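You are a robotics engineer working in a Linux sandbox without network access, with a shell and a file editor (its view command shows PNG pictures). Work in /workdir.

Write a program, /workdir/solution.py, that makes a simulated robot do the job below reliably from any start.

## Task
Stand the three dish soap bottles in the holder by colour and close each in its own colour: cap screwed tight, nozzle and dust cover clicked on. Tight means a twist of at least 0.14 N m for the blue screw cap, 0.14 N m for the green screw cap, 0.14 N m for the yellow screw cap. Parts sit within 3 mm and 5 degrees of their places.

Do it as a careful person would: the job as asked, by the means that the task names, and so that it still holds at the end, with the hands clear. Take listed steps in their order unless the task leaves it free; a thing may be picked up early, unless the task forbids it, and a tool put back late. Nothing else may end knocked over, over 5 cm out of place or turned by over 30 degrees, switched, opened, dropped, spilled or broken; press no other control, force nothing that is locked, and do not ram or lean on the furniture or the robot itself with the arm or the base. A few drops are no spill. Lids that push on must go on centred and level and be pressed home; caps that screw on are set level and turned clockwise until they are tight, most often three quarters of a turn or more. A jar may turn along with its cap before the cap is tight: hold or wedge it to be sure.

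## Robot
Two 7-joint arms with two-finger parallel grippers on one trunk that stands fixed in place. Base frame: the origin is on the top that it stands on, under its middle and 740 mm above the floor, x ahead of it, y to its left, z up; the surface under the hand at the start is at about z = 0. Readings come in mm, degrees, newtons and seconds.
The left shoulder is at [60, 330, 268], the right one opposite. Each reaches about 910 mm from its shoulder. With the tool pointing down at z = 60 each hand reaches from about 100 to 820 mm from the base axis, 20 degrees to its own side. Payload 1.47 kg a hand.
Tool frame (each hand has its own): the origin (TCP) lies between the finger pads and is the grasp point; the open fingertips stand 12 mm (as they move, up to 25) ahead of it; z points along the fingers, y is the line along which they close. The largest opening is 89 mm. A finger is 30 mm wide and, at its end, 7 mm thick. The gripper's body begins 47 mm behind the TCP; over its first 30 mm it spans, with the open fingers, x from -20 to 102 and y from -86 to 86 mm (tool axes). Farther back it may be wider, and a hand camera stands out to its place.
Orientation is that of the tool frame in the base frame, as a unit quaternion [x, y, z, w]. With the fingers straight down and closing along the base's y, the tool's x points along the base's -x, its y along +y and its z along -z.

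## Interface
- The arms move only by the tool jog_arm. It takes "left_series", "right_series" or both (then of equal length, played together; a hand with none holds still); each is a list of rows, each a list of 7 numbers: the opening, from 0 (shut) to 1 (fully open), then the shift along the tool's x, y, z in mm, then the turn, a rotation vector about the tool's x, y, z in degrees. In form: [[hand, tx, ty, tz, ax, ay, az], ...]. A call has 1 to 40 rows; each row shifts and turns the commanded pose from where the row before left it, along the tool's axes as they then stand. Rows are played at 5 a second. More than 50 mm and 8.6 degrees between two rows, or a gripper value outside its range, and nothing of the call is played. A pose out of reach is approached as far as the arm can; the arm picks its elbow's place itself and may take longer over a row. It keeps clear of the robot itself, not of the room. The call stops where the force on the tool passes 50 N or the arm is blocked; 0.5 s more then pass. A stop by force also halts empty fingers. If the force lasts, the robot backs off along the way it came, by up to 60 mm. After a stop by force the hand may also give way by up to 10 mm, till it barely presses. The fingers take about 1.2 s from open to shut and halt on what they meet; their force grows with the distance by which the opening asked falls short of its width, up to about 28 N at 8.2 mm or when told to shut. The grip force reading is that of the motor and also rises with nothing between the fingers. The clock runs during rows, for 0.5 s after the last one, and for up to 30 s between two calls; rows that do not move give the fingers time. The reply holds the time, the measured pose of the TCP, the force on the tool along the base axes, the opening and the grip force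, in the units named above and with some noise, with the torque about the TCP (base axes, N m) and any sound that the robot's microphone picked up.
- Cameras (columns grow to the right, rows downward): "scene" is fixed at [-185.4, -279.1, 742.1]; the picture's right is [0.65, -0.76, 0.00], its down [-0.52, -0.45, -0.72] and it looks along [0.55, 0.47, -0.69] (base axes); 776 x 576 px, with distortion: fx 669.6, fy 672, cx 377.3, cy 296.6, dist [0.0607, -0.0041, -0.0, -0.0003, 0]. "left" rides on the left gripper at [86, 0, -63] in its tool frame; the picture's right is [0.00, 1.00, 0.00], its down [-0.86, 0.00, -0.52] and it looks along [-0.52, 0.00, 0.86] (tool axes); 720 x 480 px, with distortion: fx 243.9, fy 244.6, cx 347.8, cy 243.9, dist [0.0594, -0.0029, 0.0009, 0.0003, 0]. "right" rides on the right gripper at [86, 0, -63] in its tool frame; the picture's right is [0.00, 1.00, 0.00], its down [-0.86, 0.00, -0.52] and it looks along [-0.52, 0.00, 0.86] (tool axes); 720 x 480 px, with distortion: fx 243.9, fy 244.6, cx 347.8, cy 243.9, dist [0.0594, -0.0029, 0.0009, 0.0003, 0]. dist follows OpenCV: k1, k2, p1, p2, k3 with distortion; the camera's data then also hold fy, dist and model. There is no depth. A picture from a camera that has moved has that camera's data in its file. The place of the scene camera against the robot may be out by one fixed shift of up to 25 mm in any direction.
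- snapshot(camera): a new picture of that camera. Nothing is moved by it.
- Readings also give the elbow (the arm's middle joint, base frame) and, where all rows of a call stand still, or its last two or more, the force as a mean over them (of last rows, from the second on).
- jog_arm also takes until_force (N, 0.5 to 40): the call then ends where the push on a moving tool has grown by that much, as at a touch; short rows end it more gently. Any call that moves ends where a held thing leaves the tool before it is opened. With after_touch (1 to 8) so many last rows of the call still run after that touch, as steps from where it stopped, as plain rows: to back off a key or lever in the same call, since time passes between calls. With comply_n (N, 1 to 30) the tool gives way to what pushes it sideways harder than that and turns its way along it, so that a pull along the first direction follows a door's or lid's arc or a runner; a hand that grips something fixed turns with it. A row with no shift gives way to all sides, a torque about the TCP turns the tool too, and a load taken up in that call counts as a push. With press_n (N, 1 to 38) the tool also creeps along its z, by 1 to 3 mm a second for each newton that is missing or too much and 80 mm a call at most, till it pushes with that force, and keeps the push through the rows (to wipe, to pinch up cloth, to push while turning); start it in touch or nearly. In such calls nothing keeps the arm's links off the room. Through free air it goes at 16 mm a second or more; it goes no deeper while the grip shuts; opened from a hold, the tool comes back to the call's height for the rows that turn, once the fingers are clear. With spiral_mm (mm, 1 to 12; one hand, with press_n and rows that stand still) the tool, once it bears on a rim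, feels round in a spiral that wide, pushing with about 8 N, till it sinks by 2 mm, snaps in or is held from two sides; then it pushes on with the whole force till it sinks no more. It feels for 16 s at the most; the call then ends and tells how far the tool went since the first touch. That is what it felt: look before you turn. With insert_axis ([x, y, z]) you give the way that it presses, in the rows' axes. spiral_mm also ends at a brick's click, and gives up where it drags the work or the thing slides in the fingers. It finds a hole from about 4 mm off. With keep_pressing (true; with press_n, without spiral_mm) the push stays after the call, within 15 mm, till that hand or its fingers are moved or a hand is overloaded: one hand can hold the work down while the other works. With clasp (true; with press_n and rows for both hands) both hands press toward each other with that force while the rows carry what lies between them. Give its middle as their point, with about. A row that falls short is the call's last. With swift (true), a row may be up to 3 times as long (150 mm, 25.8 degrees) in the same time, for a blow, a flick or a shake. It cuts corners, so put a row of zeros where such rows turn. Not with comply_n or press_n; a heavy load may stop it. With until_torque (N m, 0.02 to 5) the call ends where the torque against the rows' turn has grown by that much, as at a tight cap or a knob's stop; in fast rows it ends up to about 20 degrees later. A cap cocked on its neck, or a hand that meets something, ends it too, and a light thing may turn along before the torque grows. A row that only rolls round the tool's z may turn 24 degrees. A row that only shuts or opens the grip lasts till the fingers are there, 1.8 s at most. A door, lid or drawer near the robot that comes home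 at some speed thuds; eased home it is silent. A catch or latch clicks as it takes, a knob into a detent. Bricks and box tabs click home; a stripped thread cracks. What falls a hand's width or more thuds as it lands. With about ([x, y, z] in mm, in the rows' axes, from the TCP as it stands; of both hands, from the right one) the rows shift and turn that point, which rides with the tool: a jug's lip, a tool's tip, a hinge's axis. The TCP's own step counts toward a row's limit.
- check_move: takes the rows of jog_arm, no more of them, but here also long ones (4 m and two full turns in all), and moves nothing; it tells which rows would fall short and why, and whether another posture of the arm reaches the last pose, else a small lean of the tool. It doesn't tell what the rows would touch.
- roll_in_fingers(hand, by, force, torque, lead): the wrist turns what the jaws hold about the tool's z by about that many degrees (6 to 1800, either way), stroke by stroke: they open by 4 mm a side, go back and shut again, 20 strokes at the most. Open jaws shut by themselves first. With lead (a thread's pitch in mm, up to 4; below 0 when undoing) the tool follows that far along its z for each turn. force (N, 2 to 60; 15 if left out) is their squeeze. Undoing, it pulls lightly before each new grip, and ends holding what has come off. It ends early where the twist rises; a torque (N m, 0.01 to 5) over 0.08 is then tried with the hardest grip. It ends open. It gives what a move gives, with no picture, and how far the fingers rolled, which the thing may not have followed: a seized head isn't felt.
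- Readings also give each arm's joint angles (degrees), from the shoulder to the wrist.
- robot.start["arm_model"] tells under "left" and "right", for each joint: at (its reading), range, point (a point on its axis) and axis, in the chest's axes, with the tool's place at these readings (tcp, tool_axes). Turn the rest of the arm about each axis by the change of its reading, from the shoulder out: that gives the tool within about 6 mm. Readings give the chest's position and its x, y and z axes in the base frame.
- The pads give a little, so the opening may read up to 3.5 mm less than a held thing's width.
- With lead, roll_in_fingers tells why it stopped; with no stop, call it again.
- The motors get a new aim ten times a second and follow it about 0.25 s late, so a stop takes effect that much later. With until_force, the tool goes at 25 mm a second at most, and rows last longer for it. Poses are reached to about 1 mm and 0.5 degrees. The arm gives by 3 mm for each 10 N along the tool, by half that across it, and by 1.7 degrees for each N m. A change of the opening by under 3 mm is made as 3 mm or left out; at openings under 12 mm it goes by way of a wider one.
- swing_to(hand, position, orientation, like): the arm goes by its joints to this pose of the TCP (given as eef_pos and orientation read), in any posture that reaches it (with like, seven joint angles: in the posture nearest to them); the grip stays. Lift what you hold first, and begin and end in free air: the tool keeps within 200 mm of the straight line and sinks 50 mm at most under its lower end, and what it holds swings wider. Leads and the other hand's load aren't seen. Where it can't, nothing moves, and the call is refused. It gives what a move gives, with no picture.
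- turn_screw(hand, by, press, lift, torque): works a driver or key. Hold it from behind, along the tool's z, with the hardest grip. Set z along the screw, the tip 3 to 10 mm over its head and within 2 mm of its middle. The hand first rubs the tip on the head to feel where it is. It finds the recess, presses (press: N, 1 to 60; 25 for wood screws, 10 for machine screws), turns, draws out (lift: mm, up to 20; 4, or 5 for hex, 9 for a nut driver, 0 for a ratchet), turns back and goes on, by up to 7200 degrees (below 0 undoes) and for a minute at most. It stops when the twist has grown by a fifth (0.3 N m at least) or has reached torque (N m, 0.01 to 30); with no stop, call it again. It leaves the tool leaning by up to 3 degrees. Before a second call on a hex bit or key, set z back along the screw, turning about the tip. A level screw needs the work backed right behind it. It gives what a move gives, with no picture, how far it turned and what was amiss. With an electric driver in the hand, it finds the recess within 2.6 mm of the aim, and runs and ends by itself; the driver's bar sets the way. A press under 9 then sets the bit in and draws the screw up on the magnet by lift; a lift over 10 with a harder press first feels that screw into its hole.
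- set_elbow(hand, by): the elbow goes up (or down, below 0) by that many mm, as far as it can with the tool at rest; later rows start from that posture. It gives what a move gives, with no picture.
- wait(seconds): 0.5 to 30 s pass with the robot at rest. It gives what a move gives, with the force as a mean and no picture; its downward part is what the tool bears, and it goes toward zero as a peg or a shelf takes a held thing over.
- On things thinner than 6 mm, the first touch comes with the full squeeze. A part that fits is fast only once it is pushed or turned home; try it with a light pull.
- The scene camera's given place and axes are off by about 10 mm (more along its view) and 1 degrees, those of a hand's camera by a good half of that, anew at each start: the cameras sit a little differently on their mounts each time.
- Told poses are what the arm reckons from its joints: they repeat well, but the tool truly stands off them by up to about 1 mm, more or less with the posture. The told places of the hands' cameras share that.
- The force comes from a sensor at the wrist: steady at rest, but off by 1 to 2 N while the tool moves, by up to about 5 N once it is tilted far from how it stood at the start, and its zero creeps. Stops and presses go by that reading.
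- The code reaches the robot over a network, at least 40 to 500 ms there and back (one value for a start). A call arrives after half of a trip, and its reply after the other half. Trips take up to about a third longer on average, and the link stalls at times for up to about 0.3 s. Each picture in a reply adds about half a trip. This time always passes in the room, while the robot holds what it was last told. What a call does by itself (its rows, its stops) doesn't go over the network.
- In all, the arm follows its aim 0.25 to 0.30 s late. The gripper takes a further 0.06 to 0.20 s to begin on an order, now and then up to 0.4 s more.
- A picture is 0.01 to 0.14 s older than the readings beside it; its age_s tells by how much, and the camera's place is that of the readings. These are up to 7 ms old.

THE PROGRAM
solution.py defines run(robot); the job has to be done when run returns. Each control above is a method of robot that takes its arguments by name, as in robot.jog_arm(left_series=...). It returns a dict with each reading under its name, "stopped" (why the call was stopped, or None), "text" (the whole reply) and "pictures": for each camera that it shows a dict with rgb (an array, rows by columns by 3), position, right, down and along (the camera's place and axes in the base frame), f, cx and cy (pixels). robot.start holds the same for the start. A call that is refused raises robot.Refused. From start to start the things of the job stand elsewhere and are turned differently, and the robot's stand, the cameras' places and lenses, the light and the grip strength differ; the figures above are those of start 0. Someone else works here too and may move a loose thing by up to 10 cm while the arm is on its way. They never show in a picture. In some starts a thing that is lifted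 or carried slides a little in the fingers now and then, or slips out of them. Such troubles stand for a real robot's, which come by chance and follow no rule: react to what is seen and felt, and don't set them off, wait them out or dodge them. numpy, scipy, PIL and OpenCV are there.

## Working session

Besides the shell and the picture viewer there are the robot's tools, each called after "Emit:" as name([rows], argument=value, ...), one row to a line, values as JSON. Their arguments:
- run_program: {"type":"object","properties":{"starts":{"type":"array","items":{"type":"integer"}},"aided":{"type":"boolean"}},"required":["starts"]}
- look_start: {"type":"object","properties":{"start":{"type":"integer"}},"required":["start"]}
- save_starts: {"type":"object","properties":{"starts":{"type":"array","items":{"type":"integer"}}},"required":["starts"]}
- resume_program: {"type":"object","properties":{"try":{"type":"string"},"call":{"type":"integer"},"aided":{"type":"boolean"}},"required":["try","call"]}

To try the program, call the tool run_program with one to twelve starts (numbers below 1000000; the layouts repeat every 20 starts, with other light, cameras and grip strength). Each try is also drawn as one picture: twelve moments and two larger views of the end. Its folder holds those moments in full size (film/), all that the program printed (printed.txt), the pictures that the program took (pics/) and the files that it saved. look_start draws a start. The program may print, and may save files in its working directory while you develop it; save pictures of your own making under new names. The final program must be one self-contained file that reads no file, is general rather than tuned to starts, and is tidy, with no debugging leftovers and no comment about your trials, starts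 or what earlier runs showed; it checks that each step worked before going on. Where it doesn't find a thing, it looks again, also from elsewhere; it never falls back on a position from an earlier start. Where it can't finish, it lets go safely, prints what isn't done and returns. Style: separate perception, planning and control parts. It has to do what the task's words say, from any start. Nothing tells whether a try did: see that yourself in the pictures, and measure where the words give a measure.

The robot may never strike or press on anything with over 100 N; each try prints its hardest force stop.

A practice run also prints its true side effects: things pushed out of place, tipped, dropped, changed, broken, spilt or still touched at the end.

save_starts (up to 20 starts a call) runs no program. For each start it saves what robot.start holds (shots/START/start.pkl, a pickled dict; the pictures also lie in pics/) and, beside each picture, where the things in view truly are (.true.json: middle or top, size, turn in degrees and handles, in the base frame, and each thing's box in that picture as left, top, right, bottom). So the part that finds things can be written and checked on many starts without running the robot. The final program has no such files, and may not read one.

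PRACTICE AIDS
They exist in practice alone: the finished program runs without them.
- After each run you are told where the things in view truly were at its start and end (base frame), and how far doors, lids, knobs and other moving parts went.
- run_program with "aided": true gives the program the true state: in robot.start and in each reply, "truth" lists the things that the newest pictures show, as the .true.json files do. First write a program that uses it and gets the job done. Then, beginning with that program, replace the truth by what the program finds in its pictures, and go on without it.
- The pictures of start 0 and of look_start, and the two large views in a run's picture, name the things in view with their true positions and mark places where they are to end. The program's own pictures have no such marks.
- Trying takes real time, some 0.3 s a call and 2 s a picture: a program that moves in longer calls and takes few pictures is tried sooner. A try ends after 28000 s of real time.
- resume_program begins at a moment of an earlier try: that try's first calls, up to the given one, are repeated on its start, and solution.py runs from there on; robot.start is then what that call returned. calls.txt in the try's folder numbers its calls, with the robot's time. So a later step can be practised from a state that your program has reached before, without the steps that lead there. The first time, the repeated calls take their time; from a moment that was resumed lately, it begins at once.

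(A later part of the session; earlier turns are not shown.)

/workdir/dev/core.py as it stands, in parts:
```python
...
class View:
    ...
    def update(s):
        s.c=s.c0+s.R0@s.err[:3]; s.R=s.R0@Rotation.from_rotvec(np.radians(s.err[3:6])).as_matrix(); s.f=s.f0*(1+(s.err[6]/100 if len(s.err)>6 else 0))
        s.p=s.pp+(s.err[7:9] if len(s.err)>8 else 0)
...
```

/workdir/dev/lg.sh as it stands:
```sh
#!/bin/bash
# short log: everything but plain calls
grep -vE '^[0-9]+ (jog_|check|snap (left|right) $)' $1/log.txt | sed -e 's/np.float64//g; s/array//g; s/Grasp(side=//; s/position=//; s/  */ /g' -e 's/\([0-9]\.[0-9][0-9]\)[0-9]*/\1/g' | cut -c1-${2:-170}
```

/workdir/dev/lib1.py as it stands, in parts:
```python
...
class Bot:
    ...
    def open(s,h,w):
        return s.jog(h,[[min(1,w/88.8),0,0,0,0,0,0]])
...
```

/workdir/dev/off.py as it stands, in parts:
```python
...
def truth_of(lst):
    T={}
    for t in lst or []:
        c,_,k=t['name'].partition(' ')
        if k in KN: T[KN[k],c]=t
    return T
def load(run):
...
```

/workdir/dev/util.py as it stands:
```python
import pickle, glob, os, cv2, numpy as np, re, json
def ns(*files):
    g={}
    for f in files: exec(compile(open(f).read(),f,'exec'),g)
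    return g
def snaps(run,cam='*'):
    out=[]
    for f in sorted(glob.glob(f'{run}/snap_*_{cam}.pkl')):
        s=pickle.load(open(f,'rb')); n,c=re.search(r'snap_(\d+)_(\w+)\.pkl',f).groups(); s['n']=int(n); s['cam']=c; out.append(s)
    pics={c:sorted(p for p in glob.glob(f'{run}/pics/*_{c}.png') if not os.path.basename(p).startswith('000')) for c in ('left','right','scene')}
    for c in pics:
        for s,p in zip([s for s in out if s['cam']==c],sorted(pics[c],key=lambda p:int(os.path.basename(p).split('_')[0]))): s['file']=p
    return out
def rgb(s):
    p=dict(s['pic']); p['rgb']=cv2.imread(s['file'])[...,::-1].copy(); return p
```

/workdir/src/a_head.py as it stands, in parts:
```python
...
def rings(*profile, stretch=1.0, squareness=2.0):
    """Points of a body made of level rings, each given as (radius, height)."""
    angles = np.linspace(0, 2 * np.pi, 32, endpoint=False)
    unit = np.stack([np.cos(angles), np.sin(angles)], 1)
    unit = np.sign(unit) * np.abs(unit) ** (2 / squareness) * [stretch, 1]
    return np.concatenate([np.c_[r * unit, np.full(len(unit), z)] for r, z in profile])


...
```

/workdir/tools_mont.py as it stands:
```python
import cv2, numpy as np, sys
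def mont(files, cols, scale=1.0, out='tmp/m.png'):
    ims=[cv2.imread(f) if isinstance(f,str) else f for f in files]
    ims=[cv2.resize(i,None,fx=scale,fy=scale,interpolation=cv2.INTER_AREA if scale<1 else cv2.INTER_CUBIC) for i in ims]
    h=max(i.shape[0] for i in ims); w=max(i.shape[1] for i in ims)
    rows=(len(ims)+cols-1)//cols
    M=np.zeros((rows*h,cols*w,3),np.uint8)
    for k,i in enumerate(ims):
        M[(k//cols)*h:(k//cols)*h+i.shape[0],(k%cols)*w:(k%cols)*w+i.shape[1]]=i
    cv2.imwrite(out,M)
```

```bash
cd /workdir; grep -m1 -B26 -A8 "didn't get through" runs/018_start5/log.txt | cut -c1-380 | sed -e 's/np.float64//g; s/array//g'; echo ------; grep -m1 -B16 -A8 "didn't get through" runs/018_start10/log.txt | cut -c1-380| sed -e 's/np.float64//g; s/array//g'
```

```text
86 snap left 
in hand (([ 2.3,  4.9, -1.3,  0.3]), ((1.0), (1.0)))
87 jog_ l 181.9  [339.4, -84.7, 168.5] yaw89.9 F [-0.2, 0.2, -1.7] Tz 0.0 w 35.9 27.5 q [42, 10, 14, 116, -3, 55, -32] 
88 snap left [('yellow dish soap bottle', [339.0, -86.0, 130.0], 0)]
in hand (([ 2.4,  7. , -1.7,  0.2]), ((1.0), (1.0)))
89 jog_ l 183.3  [339.6, -84.8, 154.5] yaw89.9 F [-0.1, 0.1, -2.0] Tz 0.0 w 35.9 28.2 q [42, 11, 14, 117, -3, 53, -32] 
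90 jog_ l 186.5 {'until_force': 7} [340.0, -84.6, 115.7] yaw89.9 F [0.0, 0.0, -1.8] Tz 0.0 w 35.9 28.1 q [43, 14, 14, 119, -5, 47, -31] ['stopped in row 13 (left hand): the force on the tool changed by as much as was asked']
tap bottle [0. 0.] depth 31.8 off [0.2 0.2]
91 jog_ l 187.9  [340.0, -84.6, 115.7] yaw89.9 F [-0.1, 0.2, 0.3] Tz 0.0 w 51.7 0.0 q [43, 14, 14, 119, -5, 47, -31] 
92 jog_ l 189.2  [339.8, -84.5, 184.2] yaw89.9 F [-0.2, 0.2, 0.3] Tz -0.01 w 51.7 0.1 q [42, 8, 15, 115, -3, 57, -32] 
93 jog_ l 191.1  [339.5, -84.8, 183.9] yaw89.9 F [-0.2, 0.2, 0.1] Tz 0.0 w 0.0 21.5 q [42, 8, 15, 115, -3, 57, -32] 
94 jog_ l 192.2  [339.9, -85.2, 175.9] yaw89.9 F [-0.1, 0.0, 0.4] Tz 0.0 w 0.0 20.9 q [42, 9, 15, 115, -3, 56, -32] 
95 jog_ l 194.4 {'until_force': 6} [340.0, -85.3, 170.2] yaw89.9 F [-0.3, 0.4, 1.1] Tz 0.0 w 0.0 21.0 q [42, 10, 15, 116, -3, 55, -32] ['stopped in row 8 (left hand): the force on the tool changed by as much as was asked']
top bottle yellow 0.2
===== cap blue
grasp Grasp(side='right', pose=Pose(position=([186.3, 238.8,  32. ]), yaw=260, lean=20), opening=49, clearance=(55.23486921919989), cost=(31.376187669668486))
96 jog_ l 197.1  [339.6, -84.6, 340.5] yaw89.9 F [-0.2, -0.2, -0.1] Tz 0.0 w 0.0 21.1 q [41, 4, 16, 94, -1, 82, -33] 
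97 swin l 200.4 {'position': [340.0, 600.0, 380.0]} [340.8, 599.3, 380.0] yaw-179.9 F [-0.2, 0.1, 0.2] Tz 0.0 w 0.0 21.4 q [-42, -16, -1, 109, 0, 88, -43] 
98 swin r 203.4 {'position': [276.59311288067147, 238.82750714902716, 340.0]} [274.9, 239.6, 340.0] yaw-99.9 F [-0.4, -0.5, 0.7] Tz -0.01 w 0.0 22.4 q [66, 10, 2, 93, 4, 58, -14] 
99 check r ['every row is in reach']
100 jog_ r 205.6  [186.0, 238.8, 85.5] yaw-100.0 F [0.1, -0.4, -0.2] Tz 0.01 w 49.1 0.2 q [72, 22, 5, 121, -2, 17, -2] ['the left upper arm leant on something, up to 12 N']
101 snap right [('yellow dish soap bottle', [340.0, -86.0, 77.0], 0), ('blue screw cap', [261.0, 258.0, 18.0], 0)]
confirm cap blue sight 1.00 share 0.00 [187.1 243.    0. ] [187.1 243.    0. ] yaw -0.0 -0.0
SETBACK cap blue it isn't where it was
===== cap blue
102 jog_ r 207.4  [215.7, 238.8, 172.5] yaw-100.0 F [0.0, -0.4, 0.1] Tz 0.01 w 49.1 0.0 q [68, 14, 7, 116, 1, 30, -7] ['right hand out of reach, approached as far as the arm can: row 4 (row 4: the arm would meet the other arm; short by 44.0 mm and 0.0 degrees)']
SETBACK cap blue the right arm didn't get through
===== cap blue
103 jog_ r 208.5  [215.7, 238.7, 172.1] yaw-100.0 F [-0.1, -0.4, 0.0] Tz 0.0 w 49.1 0.2 q [68, 14, 7, 116, 1, 30, -7] ['right hand out of reach, approached as far as the arm can: row 2 (row 2: the arm would meet the other arm; short by 45.0 mm and 0.0 degrees)']
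SETBACK cap blue the right arm didn't get through
===== cap blue
104 jog_ r 209.5  [215.7, 238.8, 172.1] yaw-100.0 F [-0.1, -0.3, 0.0] Tz 0.0 w 49.1 0.0 q [68, 14, 7, 116, 1, 30, -7] ['right hand out of reach, approached as far as the arm can: row 2 (row 2: the arm would meet the other arm; short by 45.0 mm and 0.0 degrees)']
SETBACK cap blue the right arm didn't get through
===== cap blue
105 jog_ r 210.6  [215.7, 238.8, 172.1] yaw-100.0 F [0.0, -0.4, 0.1] Tz 0.0 w 49.1 0.0 q [68, 14, 7, 116, 1, 30, -7] ['right hand out of reach, approached as far as the arm can: row 2 (row 2: the arm would meet the other arm; short by 45.0 mm and 0.0 degrees)']
------
===== cover yellow
grasp Grasp(side='right', pose=Pose(position=([ 47.6, 149.7,  32.1]), yaw=300, lean=0), opening=44, clearance=(100.0), cost=(9.563800146880862))
274 jog_ l 669.8  [340.5, 50.8, 341.2] yaw90.2 F [-0.8, -0.7, -0.1] Tz -0.01 w 0.0 16.2 q [57, -16, -10, 115, -3, 81, -42] 
275 swin l 672.8 {'position': [340.0, 600.0, 380.0]} [340.2, 600.7, 380.0] yaw179.9 F [-0.9, -0.4, -0.1] Tz -0.01 w 0.0 15.3 q [-42, -16, -1, 109, 0, 88, -44] 
276 swin r 676.1 {'position': [210.69280272733727, 149.67618236577894, 340.0]} [210.4, 150.0, 340.2] yaw-59.8 F [-0.2, 0.2, -0.2] Tz 0.0 w 0.0 16.9 q [69, 5, 4, 93, 0, 82, -47] 
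277 check r ['right hand would fall short: row 1, 2, 3, 4 (row 1: the arm would meet the other arm; short by 76.0 mm and 0.0 degrees; another posture of the arm reaches the last pose)']
grasp Grasp(side='right', pose=Pose(position=([ 47.6, 149.7,  32.1]), yaw=310, lean=0), opening=44, clearance=(100.0), cost=(9.619202570685381))
278 swin r 677.5 {'position': [210.69280272733727, 149.67618236577894, 340.0]} [210.4, 150.1, 340.0] yaw-50.1 F [-0.3, 0.4, -0.1] Tz 0.0 w 0.0 17.0 q [68, 5, 4, 93, 0, 82, -57] 
279 check r ['right hand would fall short: row 1, 2, 3, 4 (row 1: the arm would meet the other arm; short by 78.0 mm and 0.0 degrees; another posture of the arm reaches the last pose)']
grasp Grasp(side='right', pose=Pose(position=([ 47.6, 149.7,  32.1]), yaw=320, lean=0), opening=44, clearance=(100.0), cost=(9.691133920109737))
280 swin r 679.0 {'position': [210.69280272733727, 149.67618236577894, 340.0]} [210.3, 150.1, 340.0] yaw-39.8 F [-0.2, 0.3, -0.4] Tz 0.0 w 0.0 16.8 q [68, 5, 5, 93, 0, 82, -67] 
281 check r ['right hand would fall short: row 1, 2, 3, 4 (row 1: the arm would meet the other arm; short by 78.0 mm and 0.0 degrees; another posture of the arm reaches the last pose)']
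grasp Grasp(side='right', pose=Pose(position=([ 47.6, 149.7,  32.1]), yaw=220, lean=0), opening=44, clearance=(100.0), cost=(9.715622078758749))
282 swin r 682.2 {'position': [210.69280272733727, 149.67618236577894, 340.0]} [210.4, 149.9, 340.2] yaw-139.8 F [-0.4, 0.4, -0.3] Tz 0.0 w 0.0 16.8 q [69, 5, 4, 93, 0, 82, 33] 
283 check r ['every row is in reach']
284 jog_ r 684.0  [120.0, 150.0, 193.5] yaw-139.9 F [-0.1, 0.3, -0.4] Tz 0.0 w 43.5 0.1 q [73, 5, 10, 117, -1, 58, 44] ['right hand out of reach, approached as far as the arm can: row 4 (row 4: the arm would meet the other arm; short by 6.0 mm and 0.0 degrees)']
SETBACK cover yellow the right arm didn't get through
===== cover yellow
grasp Grasp(side='right', pose=Pose(position=([ 47.6, 149.7,  32.1]), yaw=300, lean=0), opening=44, clearance=(100.0), cost=(9.563800146880862))
285 jog_ r 686.0  [146.3, 150.6, 235.0] yaw-140.0 F [-0.4, -0.1, -0.4] Tz 0.0 w 43.5 0.1 q [71, 3, 9, 112, 0, 65, 40] ['right hand out of reach, approached as far as the arm can: row 3 (row 3: the arm would meet the other arm; short by 38.0 mm and 0.0 degrees)']
grasp Grasp(side='right', pose=Pose(position=([ 47.6, 149.7,  32.1]), yaw=310, lean=0), opening=44, clearance=(100.0), cost=(9.619202570685381))
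286 jog_ r 687.2  [146.0, 150.5, 234.7] yaw-140.0 F [-0.5, 0.1, -0.3] Tz 0.0 w 43.5 0.1 q [71, 3, 9, 112, 0, 65, 40] ['right hand out of reach, approached as far as the arm can: row 2 (row 2: the arm would meet the other arm; short by 41.0 mm and 0.0 degrees)']
grasp Grasp(side='right', pose=Pose(position=([ 47.6, 149.7,  32.1]), yaw=320, lean=0), opening=44, clearance=(100.0), cost=(9.691133920109737))
287 jog_ r 688.4  [146.0, 150.5, 234.7] yaw-140.0 F [-0.6, -0.1, -0.3] Tz 0.0 w 43.5 0.1 q [71, 3, 9, 112, 0, 65, 40] ['right hand out of reach, approached as far as the arm can: row 2 (row 2: the arm would meet the other arm; short by 41.0 mm and 0.0 degrees)']
grasp Grasp(side='right', pose=Pose(position=([ 47.6, 149.7,  32.1]), yaw=220, lean=0), opening=44, clearance=(100.0), cost=(9.715622078758749))
```

```bash
cd /workdir && cat > dev/taps.sh <<'E'
#!/bin/bash
for r in "$@"; do echo "--- $r"; dev/lg.sh $r 150 | grep -E '^(=====|tap|top|SETBACK|pushed|sag|roll)' | sed -e 's/===== /\n/' | tr '\n' '|' | sed -e 's/||/\n/g; s/tap [a-z]* \[[^]]*\] depth//g; s/top [a-z]* [a-z]*/top/g; s/ off \[[^]]*\]//g; s/[()]//g' | cut -c1-200 | tr '\n' ';' | sed -e 's/bottle /B/g; s/cap /C/g; s/nozzle /N/g; s/cover /D/g; s/blue/b/g; s/green/g/g; s/yellow/y/g; s/pushed/p/g'; echo; done
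E
chmod +x dev/taps.sh; dev/taps.sh runs/018_start{9,18,19,0,3,10}; python3 - <<'E'
import pickle
st=pickle.load(open('/workdir/runs/018_start5/start.pkl','rb'))
print(st['arm_model']['right'])
E
```

```text
--- runs/018_start9
|Bb|SETBACK Bb it slipped out of the fingers;Bb| 32.7|top -0.6;Bg| 29.1|top 0.5;By| 31.8|top 0.5;Cb| 10.9|top 0.6;Cg| 11.5|top 0.0;Cy| 11.0|top 0.6;Nb|sag -0.3| 4.0|p 154.4|top -0.6;Ng|sag -0.0| 3.6|p 154.7|top 0.3;Ny|sag 0.2| 3.7|p 155.4|top -0.1;Db|sag -0.3| 18.9|p 149.9|top -0.8;Dg|sag 0.0| 18.9|p 148.8|top 0.2;Dy|sag -0.1| 18.8|p 149.9|top -0.5|;
--- runs/018_start18
|Bb| 31.9|top -0.2;Bg| 32.1|top 0.1;By| 31.9|top 0.1;Cb| 11.2|top -0.1;Cg| 10.9|top 0.2;Cy| 10.6|top 0.3;Nb|sag 0.1| 3.9|p 154.2|top 0.1;Ng|sag 0.4| 3.3|p 155.6|top -0.1;Ny|sag -0.1| 3.7|p 154.4|top 0.2;Db|sag -0.3| 18.8|p 150.0|top 0.1;Dg|sag -0.3| 16.5| -0.2| -0.3| 18.8|p 148.9|top -0.3;Dy|sag 0.6| 16.8| 0.1| 0.0| 19.1|p 149.5|top 0.1|;
--- runs/018_start19
|Bb| 31.9|top 1.1;Bg| 32.1|top 0.6;By| 31.8|top 0.6;Cb| 11.1|top 0.5;Cg| 10.8|top 1.1;Cy| 11.2|top 1.0;Nb|sag 0.4| 3.8|p 155.0|top 0.9;Ng|sag -0.0| 3.7|p 154.5|top 0.8;Ny|sag 0.1| 4.0|p 151.9|top 0.5;Db|sag -0.6| 19.1|p 148.3|top 0.1;Dg|sag -0.0| 18.8|p 150.0|top 0.7;Dy|sag -0.3| 18.8|p 150.1|top 0.0|;
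--- runs/018_start0
|Bb| 32.0|top 0.0;Bg| 32.0|top -0.3;By|SETBACK By it isn't where it was;By| 31.8|top -0.3;Cb| 11.3|top -0.1;Cg| 11.0|top 0.2;Cy| 11.4|top 0.0;Nb|sag 0.1| 3.6|p 154.9|top -0.3;Ng|sag -0.2| 3.8|p 154.6|top 0.3;Ny|sag 0.0| 3.8|p 154.3|top 0.2;Db|sag -0.1| 18.9|p 150.3|top -0.1;Dg|sag -0.3| 18.8|p 148.8|top -0.3;Dy|sag -0.5| 18.9|p 149.9|top -0.4|;
--- runs/018_start3
|Bb| 32.0|top 0.2;Bg|SETBACK Bg it isn't where it was;Bg| 31.8|top 0.4;By| 32.0|top 0.4;Cb| 11.3|top 0.6;Cg| 11.3|top 0.2;Cy| 11.4|top 0.2;Nb|sag 0.3| 4.4|p 154.7|top -0.1;Ng|sag -0.0| 3.9|p 154.6|top 0.1;Ny|sag 0.2| 4.1|p 154.8|top 0.1;Db|sag -0.3| 18.8|p 148.6|top -0.1;Dg|sag -0.3| 18.9|p 148.8|top -0.2;Dy|sag -0.3| 19.0|p 150.1|top -0.3|;
--- runs/018_start10
|Bb| 32.0|top 0.8;Bg| 31.8|top 0.6;By| 31.8|top 0.8;Cb| 11.2|top 0.8;Cg| 10.8|top 0.8;Cy| 11.5|top 0.8;Nb|sag 0.3| 3.8|p 154.9|top 1.0;Ng|sag 0.0| 3.9|p 154.9|top 0.6;Ny|sag 0.3| 4.0|p 154.6|top 0.2;Db|sag -3.7| 19.1|p 146.4|top 0.4;Dg|sag -0.0| 19.0|p 148.8|top 0.3;Dy|SETBACK Dy the right arm didn't get through;Dy|SETBACK Dy no hand can get at it;Dy|SETBACK Dy no hand can get at it;Dy|SETBACK Dy no hand can get at it;Dy|SETBACK Dy no hand can get at it|;
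{'at': [82.42, -24.79, -51.54, 125.85, -20.3, 71.33, -139.65], 'range': [[-175.0, 175.0], [-116.0, 118.0], [-175.0, 175.0], [-3.0, 181.0], [-175.0, 175.0], [-95.0, 178.0], [-175.0, 175.0]], 'point': [[60.0, -330.0, 0.0], [60.0, -330.0, 0.0], [43.8, -451.8, 266.0], [88.4, -427.8, 279.7], [370.8, -223.1, 238.9], [370.8, -223.1, 238.9], [428.8, -174.0, 141.9]], 'axis': [[0.0, 0.0, 1.0], [-0.9913, 0.132, 0.0], [-0.0553, -0.4157, 0.9078], [-0.5227, 0.7867, 0.3283], [0.7219, 0.6134, -0.3203], [-0.6476, 0.762, -0.0003], [0.0, -0.0004, -1.0]], 'slides': [False, False, False, False, False, False, False], 'tcp': [428.8, -174.0, -7.9], 'tool_axes': [[-1.0, -0.0001, 0.0], [-0.0001, 1.0, -0.0004], [0.0, -0.0004, -1.0]]}
```

View /workdir/runs/018_start5/film.png

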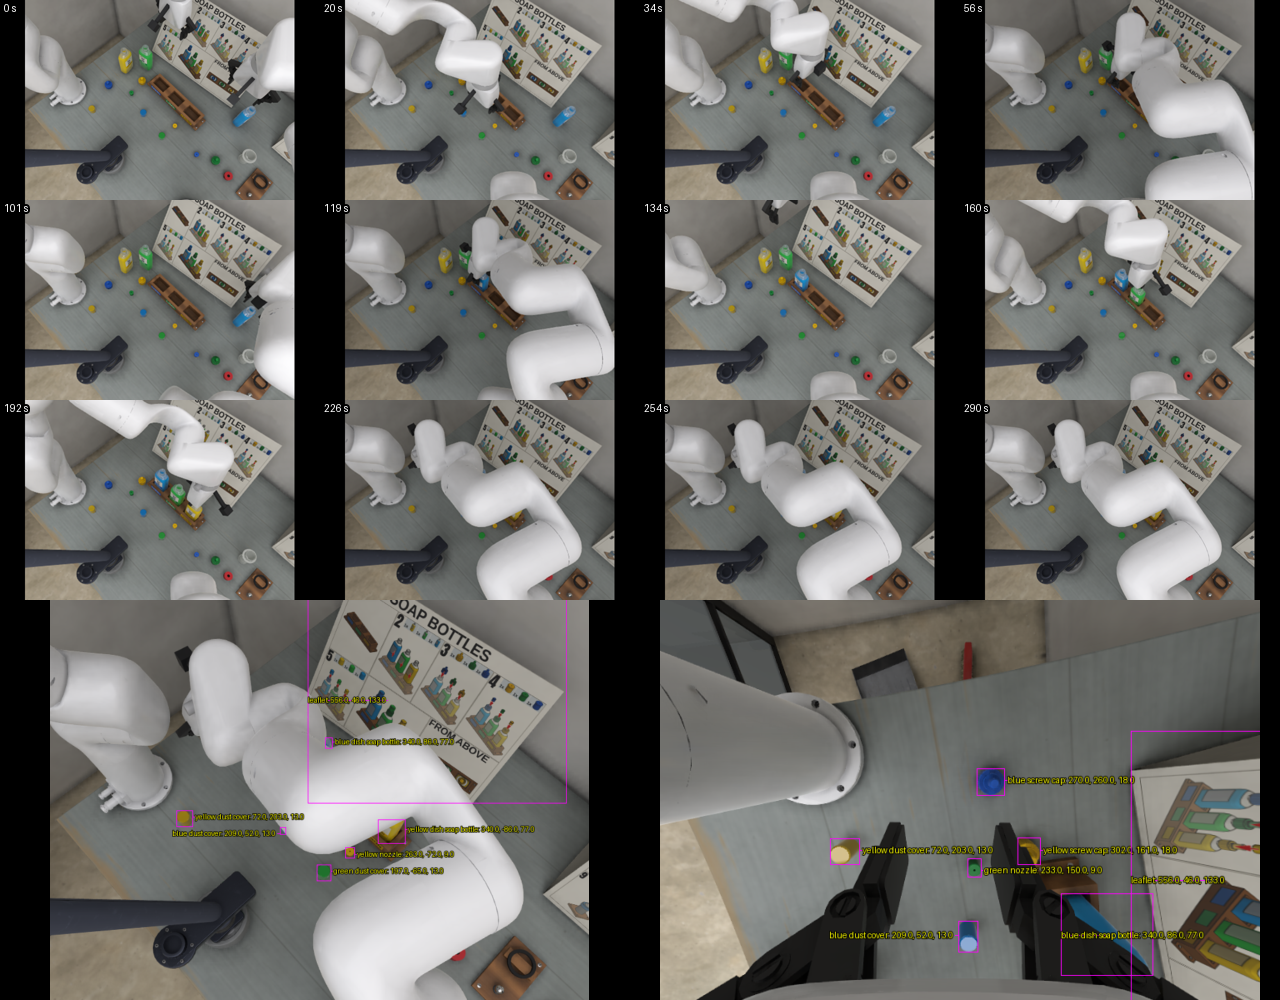

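```bash
cd /workdir && grep -h "leant" runs/01[4-8]*/log.txt | cut -c1-260 | head; ls runs/018_start5/film; cat dev/reach_job.py; python3 - <<'E'
import pickle
st=pickle.load(open('/workdir/runs/018_start5/start.pkl','rb'))
print(st['arm_model']['left'])
E
```

```text
100 jog_ r 205.6  [186.0, 238.8, 85.5] yaw-100.0 F [0.1, -0.4, -0.2] Tz 0.01 w 49.1 0.2 q [72, 22, 5, 121, -2, 17, -2] ['the left upper arm leant on something, up to 12 N']
00_0s.png
01_20s.png
02_34s.png
03_56s.png
04_101s.png
05_119s.png
06_134s.png
07_160s.png
08_192s.png
09_226s.png
10_254s.png
11_290s.png
def like(arm,p,yaw):
    b=bearing(arm.shoulder,p)
    return [float(v) for v in (-arm.sign*b,-20,0,120,0,80,wrap(arm.sign*(yaw-b)-180))]
def swing(arm,p,yaw,lean=0):
    R=tool_axes(yaw,lean)
    arm.readings=arm.robot.swing_to(hand=arm.side,position=[float(v) for v in p],orientation=Rotation.from_matrix(R).as_quat().tolist(),like=like(arm,p,yaw))
    arm.aim,arm.aim_axes=np.array(p,float),R
def chk(arm,poses):
    rows=np.array(arm.rows_along(poses,150))
    t=arm.robot._r.check_move(**{f"{arm.side}_series": rows[:40].tolist()})["text"]
    if "every row" in t: return "."
    return ("o" if "other arm" in t else "7" if "joint 7" in t else "j" if "joint" in t else "x"), t
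def run(robot):
    A={s:Arm(robot,s) for s in SIDES}; L,R=A['left'],A['right']
    for a in A.values():
        a.rise(360); swing(a,(340,600*a.sign,380),180)
    seen=set()
    for park in [(340,600,380),(480,620,380),(60,680,380),(560,400,400)]:
        swing(L,park,180+bearing(L.shoulder,park)); log('park',park)
        swing(R,(260,100,340),200)
        for p in [(34,180),(72,203),(62,211),(48,150)]:
            for lean in (0,20,-20,35):
                o=''
                for yaw in range(0,360,30):
                    c=chk(R,[(np.array([200,p[1]-40,340.]),yaw,lean),(np.array([200,p[1]-40,90.]),yaw,lean),(np.r_[p,90.],yaw,lean),(np.r_[p,30.],yaw,lean)]); o+=c[0]
                    if c[0]=='x' and len(seen)<3: seen.add(c[1]); log(c[1])
                log('R',p,lean,o)
        swing(R,(340,-600,380),180)
    swing(L,(260,130,340),130); seen=set()
    for p in [(34,180),(72,203),(62,211),(48,150),(170,293),(90,109)]:
        for lean in (0,20,-20,35):
            o=''
            for yaw in range(0,360,30):
                c=chk(L,[(np.array([200,130,340.]),yaw,lean),(np.array([200,130,90.]),yaw,lean),(np.r_[p,90.],yaw,lean),(np.r_[p,30.],yaw,lean)]); o+=c[0]
                if c[0] in 'xj' and len(seen)<4 and yaw==90: seen.add(c[1]); log(c[1])
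            log('L',p,lean,o)
{'at': [39.87, -9.83, -12.74, 122.88, -2.34, 66.71, -151.78], 'range': [[-175.0, 175.0], [-116.0, 118.0], [-175.0, 175.0], [-3.0, 181.0], [-175.0, 175.0], [-95.0, 178.0], [-175.0, 175.0]], 'point': [[60.0, 330.0, 0.0], [60.0, 330.0, 0.0], [21.6, 362.1, 288.7], [67.8, 338.6, 297.5], [373.4, 178.1, 233.3], [373.4, 178.1, 233.3], [440.4, 142.1, 136.3]], 'axis': [[0.0, 0.0, -1.0], [0.641, 0.7676, 0.0], [0.131, -0.1094, -0.9853], [0.4585, 0.8879, -0.0376], [-0.8093, 0.4346, 0.3951], [0.4731, 0.881, -0.0002], [-0.0002, 0.0003, 1.0]], 'slides': [False, False, False, False, False, False, False], 'tcp': [440.4, 142.0, -13.5], 'tool_axes': [[-1.0, 0.0001, -0.0002], [0.0001, 1.0, -0.0003], [0.0002, -0.0003, -1.0]]}
```

```bash
cd /workdir && ls runs | tr '\n' ' '; f=$(grep -l "^park" runs/*/log.txt | tail -1); echo $f; grep -E "^(park|R |L |left|right)" $f | cut -c1-200 | sed 's/^\(R\|L\) //' | paste - - - - | cut -c1-260; python3 - <<'E'
exec(open('dev/off.py').read())
import json
for s in range(20):
    T={}
    for f in glob.glob(f'shots/{s}/**/*.true.json',recursive=True):
        d=json.load(open(f)); d=d if isinstance(d,list) else d.get('things',d)
        T.update(truth_of(d))
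    print(s,[(k[0],[int(a) for a in t['centre'][:2]],int(np.hypot(t['centre'][0]-60,t['centre'][1]-330))) for k,t in T.items() if np.hypot(t['centre'][0]-60,t['centre'][1]-330)<235 or np.hypot(t['centre'][0]-60,t['centre'][1]+330)<235], len(T))
E
```

```text
002_start0 003_start0 004_start4 005_start0 006_start0 007_start0 008_start0 009_start0 010_start0 011_start0 012_start0 012_start1 013_start12 013_start14 013_start17 013_start19 013_start2 013_start3 013_start5 013_start9 014_start0 014_start5 015_start5 016_start1 016_start11 016_start13 016_start17 016_start18 016_start19 016_start2 016_start9 017_start12 017_start18 017_start4 017_start6 017_start7 017_start8 018_start0 018_start10 018_start18 018_start19 018_start3 018_start5 018_start9 runs/015_start5/log.txt
park (340, 600, 380)	(34, 180) 0 oooooooooooo	right hand would fall short: row 10 (row 10: the arm would meet the robot's body; short by 6.0 mm and 0.0 degrees; no clear posture reaches the last pose from here; it does with the tool turned by [14	(34, 180) 20 
right hand would fall short: row 27 (row 27: the arm would meet the robot's body; short by 6.0 mm and 0.0 degrees; no clear posture reaches the last pose from here; it does with the tool turned by [10	right hand would fall short: row 21 (row 21: the arm would 
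(72, 203) 0 oooooooooooo	(72, 203) 20 oooooooo.oo.	(72, 203) -20 oo...ooooooo	(72, 203) 35 oxxxoooo.x..
(62, 211) 0 oooooooooooo	(62, 211) 20 oooooooooooo	(62, 211) -20 oo...ooooooo	(62, 211) 35 xxxxooooooox
(48, 150) 0 ............	(48, 150) 20 .ooooo......	(48, 150) -20 ..xx...ooooo	(48, 150) 35 .ooooo.xxx..
park (480, 620, 380)	(34, 180) 0 x....oo.xxo.	(34, 180) 20 oooooox.....	(34, 180) -20 x..x..oooooo
(34, 180) 35 xoooooo.xx..	(72, 203) 0 oooooooooooo	(72, 203) 20 oooooooo.ooo	(72, 203) -20 oo...ooooooo
(72, 203) 35 oxxoooooooo.	(62, 211) 0 oooooooooooo	(62, 211) 20 oooooooooooo	(62, 211) -20 oo...ooooooo
(62, 211) 35 xxxoooooooox	(48, 150) 0 ............	(48, 150) 20 .oooo.......	(48, 150) -20 ..xx...oooo.
(48, 150) 35 .oooox.xxx..	park (60, 680, 380)	(34, 180) 0 x.....x.ooo.	(34, 180) 20 oooooox.....
(34, 180) -20 o..x..oooooo	(34, 180) 35 xoooooo.xx..	(72, 203) 0 oooooooooooo	(72, 203) 20 oooooooo.oo.
(72, 203) -20 oo....oooooo	(72, 203) 35 xxxooooo.x..	(62, 211) 0 oooooooooooo	(62, 211) 20 oooooooooooo
(62, 211) -20 oo...xoooooo	(62, 211) 35 xxxooooo.x.x	(48, 150) 0 ............	(48, 150) 20 .ooooo......
(48, 150) -20 ..xx...ooooo	(48, 150) 35 .ooooo.xxx..	park (560, 400, 400)	(34, 180) 0 oooooooooooo
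(34, 180) 20 ooooooo.....	(34, 180) -20 o..x..oooooo	(34, 180) 35 xooooo..ox..	(72, 203) 0 oooooooooooo
(72, 203) 20 oooooooo.ooo	(72, 203) -20 ooo.oooooooo	(72, 203) 35 xxxooooooooo	(62, 211) 0 oooooooooooo
(62, 211) 20 oxoooooooooo	(62, 211) -20 oooooooxoooo	(62, 211) 35 oxxooooooooo	(48, 150) 0 .....oo.....
(48, 150) 20 .ooooo......	(48, 150) -20 ..xx...ooooo	(48, 150) 35 .ooooo.xxx..	left hand would fall short: row 10 (row 10: joint 2, 4 at its end (1 is at the shoulder); short by 51.0 mm and 0.0 degrees; another posture of the arm reaches the last pose)
(34, 180) 0 xjjjjjxjjjxj	left hand would fall short: row 11, 12, 13 (row 11: joint 4 at its end (1 is at the shoulder); short by 72.0 mm and 0.0 degrees; no clear posture reaches the last pose from here; it does with the tool	(34, 180) 20 xjjjjjx...x.	(34, 180
left hand would fall short: row 12, 13, 14, 15 (row 12: joint 2, 4 at its end (1 is at the shoulder); short by 63.0 mm and 0.0 degrees; no clear posture reaches the last pose from here; it does with t	(34, 180) 35 xjjjxj..x...	left hand would fall short: row 8
(72, 203) 20 xjjjjjxx.xx.	(72, 203) -20 xx....xjjxxj	(72, 203) 35 xxjjxjx...x.	(62, 211) 0 jxjjjjxxjjxj
(62, 211) 20 xxjjjjxxxxxx	(62, 211) -20 xx...xxxjxxj	(62, 211) 35 xxjjxjxx..xx	(48, 150) 0 ......xxjxx.
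(48, 150) 20 .jjjjj......	(48, 150) -20 ..x....jjxxj	(48, 150) 35 .jjjxj..x...	(170, 293) 0 jjxjjjjjxjxx
(170, 293) 20 xxxjjjjxxxxx	(170, 293) -20 jxxxx..xxxxj	(170, 293) 35 .xxjxjjxxxx.	(90, 109) 0 ..........x.
(90, 109) 20 ..jjj.......	(90, 109) -20 ..x.....jxx.	(90, 109) 35 ..xjxj.xx...	
0 [('cover', [155, 150], 203), ('nozzle', [90, 109], 223)] 12
1 [('cap', [207, 314], 147), ('cover', [234, 246], 193)] 12
2 [('bottle', [292, 295], 234), ('nozzle', [72, -123], 453), ('cover', [181, 141], 224), ('nozzle', [100, 123], 210), ('cap', [184, 201], 178), ('cover', [34, 180], 152)] 11
3 [('nozzle', [235, -265], 620), ('nozzle', [262, 230], 225)] 12
4 [('cap', [186, 284], 134), ('cover', [208, 170], 217)] 12
5 [('cap', [188, 242], 155), ('nozzle', [243, -205], 565), ('cap', [279, -268], 636), ('cover', [72, 203], 127)] 12
6 [('cover', [245, 250], 201)] 12
7 [('cap', [235, 273], 184), ('nozzle', [149, -141], 479), ('cap', [256, -247], 609)] 11
8 [('cap', [273, 336], 213), ('cover', [237, 259], 190)] 12
9 [('cap', [170, 293], 116), ('cap', [286, 274], 232)] 12
10 [('cap', [268, 346], 208), ('nozzle', [175, 169], 197), ('cover', [48, 150], 180)] 12
11 [('bottle', [197, 312], 138), ('cap', [102, -124], 455), ('cover', [209, 206], 193)] 12
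12 [('cap', [281, 330], 221), ('cover', [267, 252], 221)] 12
13 [('cap', [200, 279], 149), ('cap', [124, -152], 486), ('cap', [262, 247], 218), ('cover', [124, 232], 117)] 12
14 [('cap', [220, 284], 166)] 11
15 [('bottle', [259, 365], 202), ('cap', [238, 278], 185), ('cap', [238, 218], 210)] 12
16 [('bottle', [254, -236], 598), ('cap', [222, 288], 167), ('nozzle', [195, 159], 217)] 11
17 [('cover', [189, 209], 176)] 12
18 [('cap', [62, 211], 119), ('cap', [271, -243], 610), ('nozzle', [214, 160], 229), ('cover', [250, 271], 198)] 12
19 [('cap', [264, 312], 204), ('nozzle', [233, -200], 557), ('cap', [218, 183], 215), ('cover', [169, 301], 112)] 12
```

View /workdir/start0/pics/000_left.png

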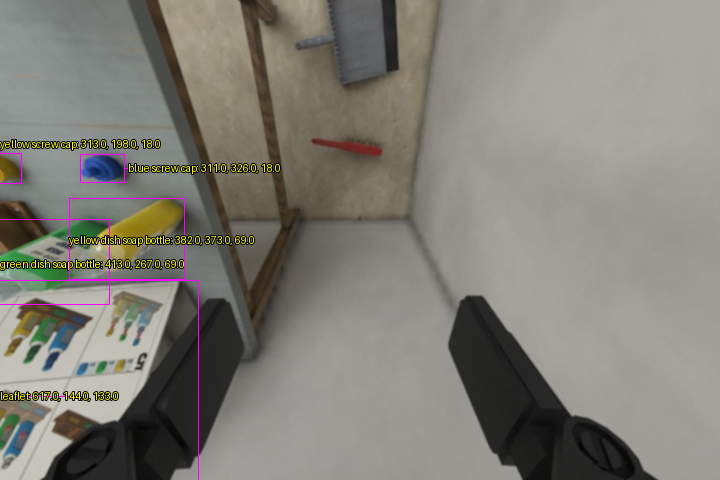

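```bash
cd /workdir && python3 - <<'E'
exec(open('dev/off.py').read())
import json
d=json.load(open('start0/pics/000_scene.json')); print(d)
im=cv2.imread('runs/018_start5/film/04_101s.png'); print(im.shape)
st=pickle.load(open('runs/018_start5/start.pkl','rb')); p=st['pictures']['scene']
im=cv2.resize(p['rgb'][...,::-1],None,fx=1.5,fy=1.5)
A=np.stack([p['right'],p['down'],p['along']],1)
def pr(P):
    l=(P-np.array(p['position']))@A; f=l[:,:2]/l[:,2:]; f*=1+p['dist'][0]*(f**2).sum(1,keepdims=True); return ((f*p['f']+[p['cx'],p['cy']])*1.5).astype(int)
for c,r,zs,col in [((60,330),65,(0,100,200,268,340),(0,0,255)),((60,330),125,(268,),(0,255,255)),((0,0),30,(0,100,200,300,400,500),(0,255,0)),((0,0),60,(0,),(0,255,0))]:
    for z in zs: cv2.polylines(im,[pr(rings((r,z))+[*c,0])],True,col,1)
cv2.imwrite('tmp/a.png',im)
E
```

```text
{'position': [-185.4, -279.1, 742.1], 'right': [0.652, -0.7582, 0.0], 'down': [-0.5249, -0.4514, -0.7216], 'along': [0.5471, 0.4705, -0.6923], 'f': 669.6, 'cx': 377.3, 'cy': 296.6, 'fy': 672.0, 'dist': [0.0607, -0.0041, -0.0, -0.0003, 0], 'model': 'radial', 'age_s': 0.04}
(400, 640, 3)
```

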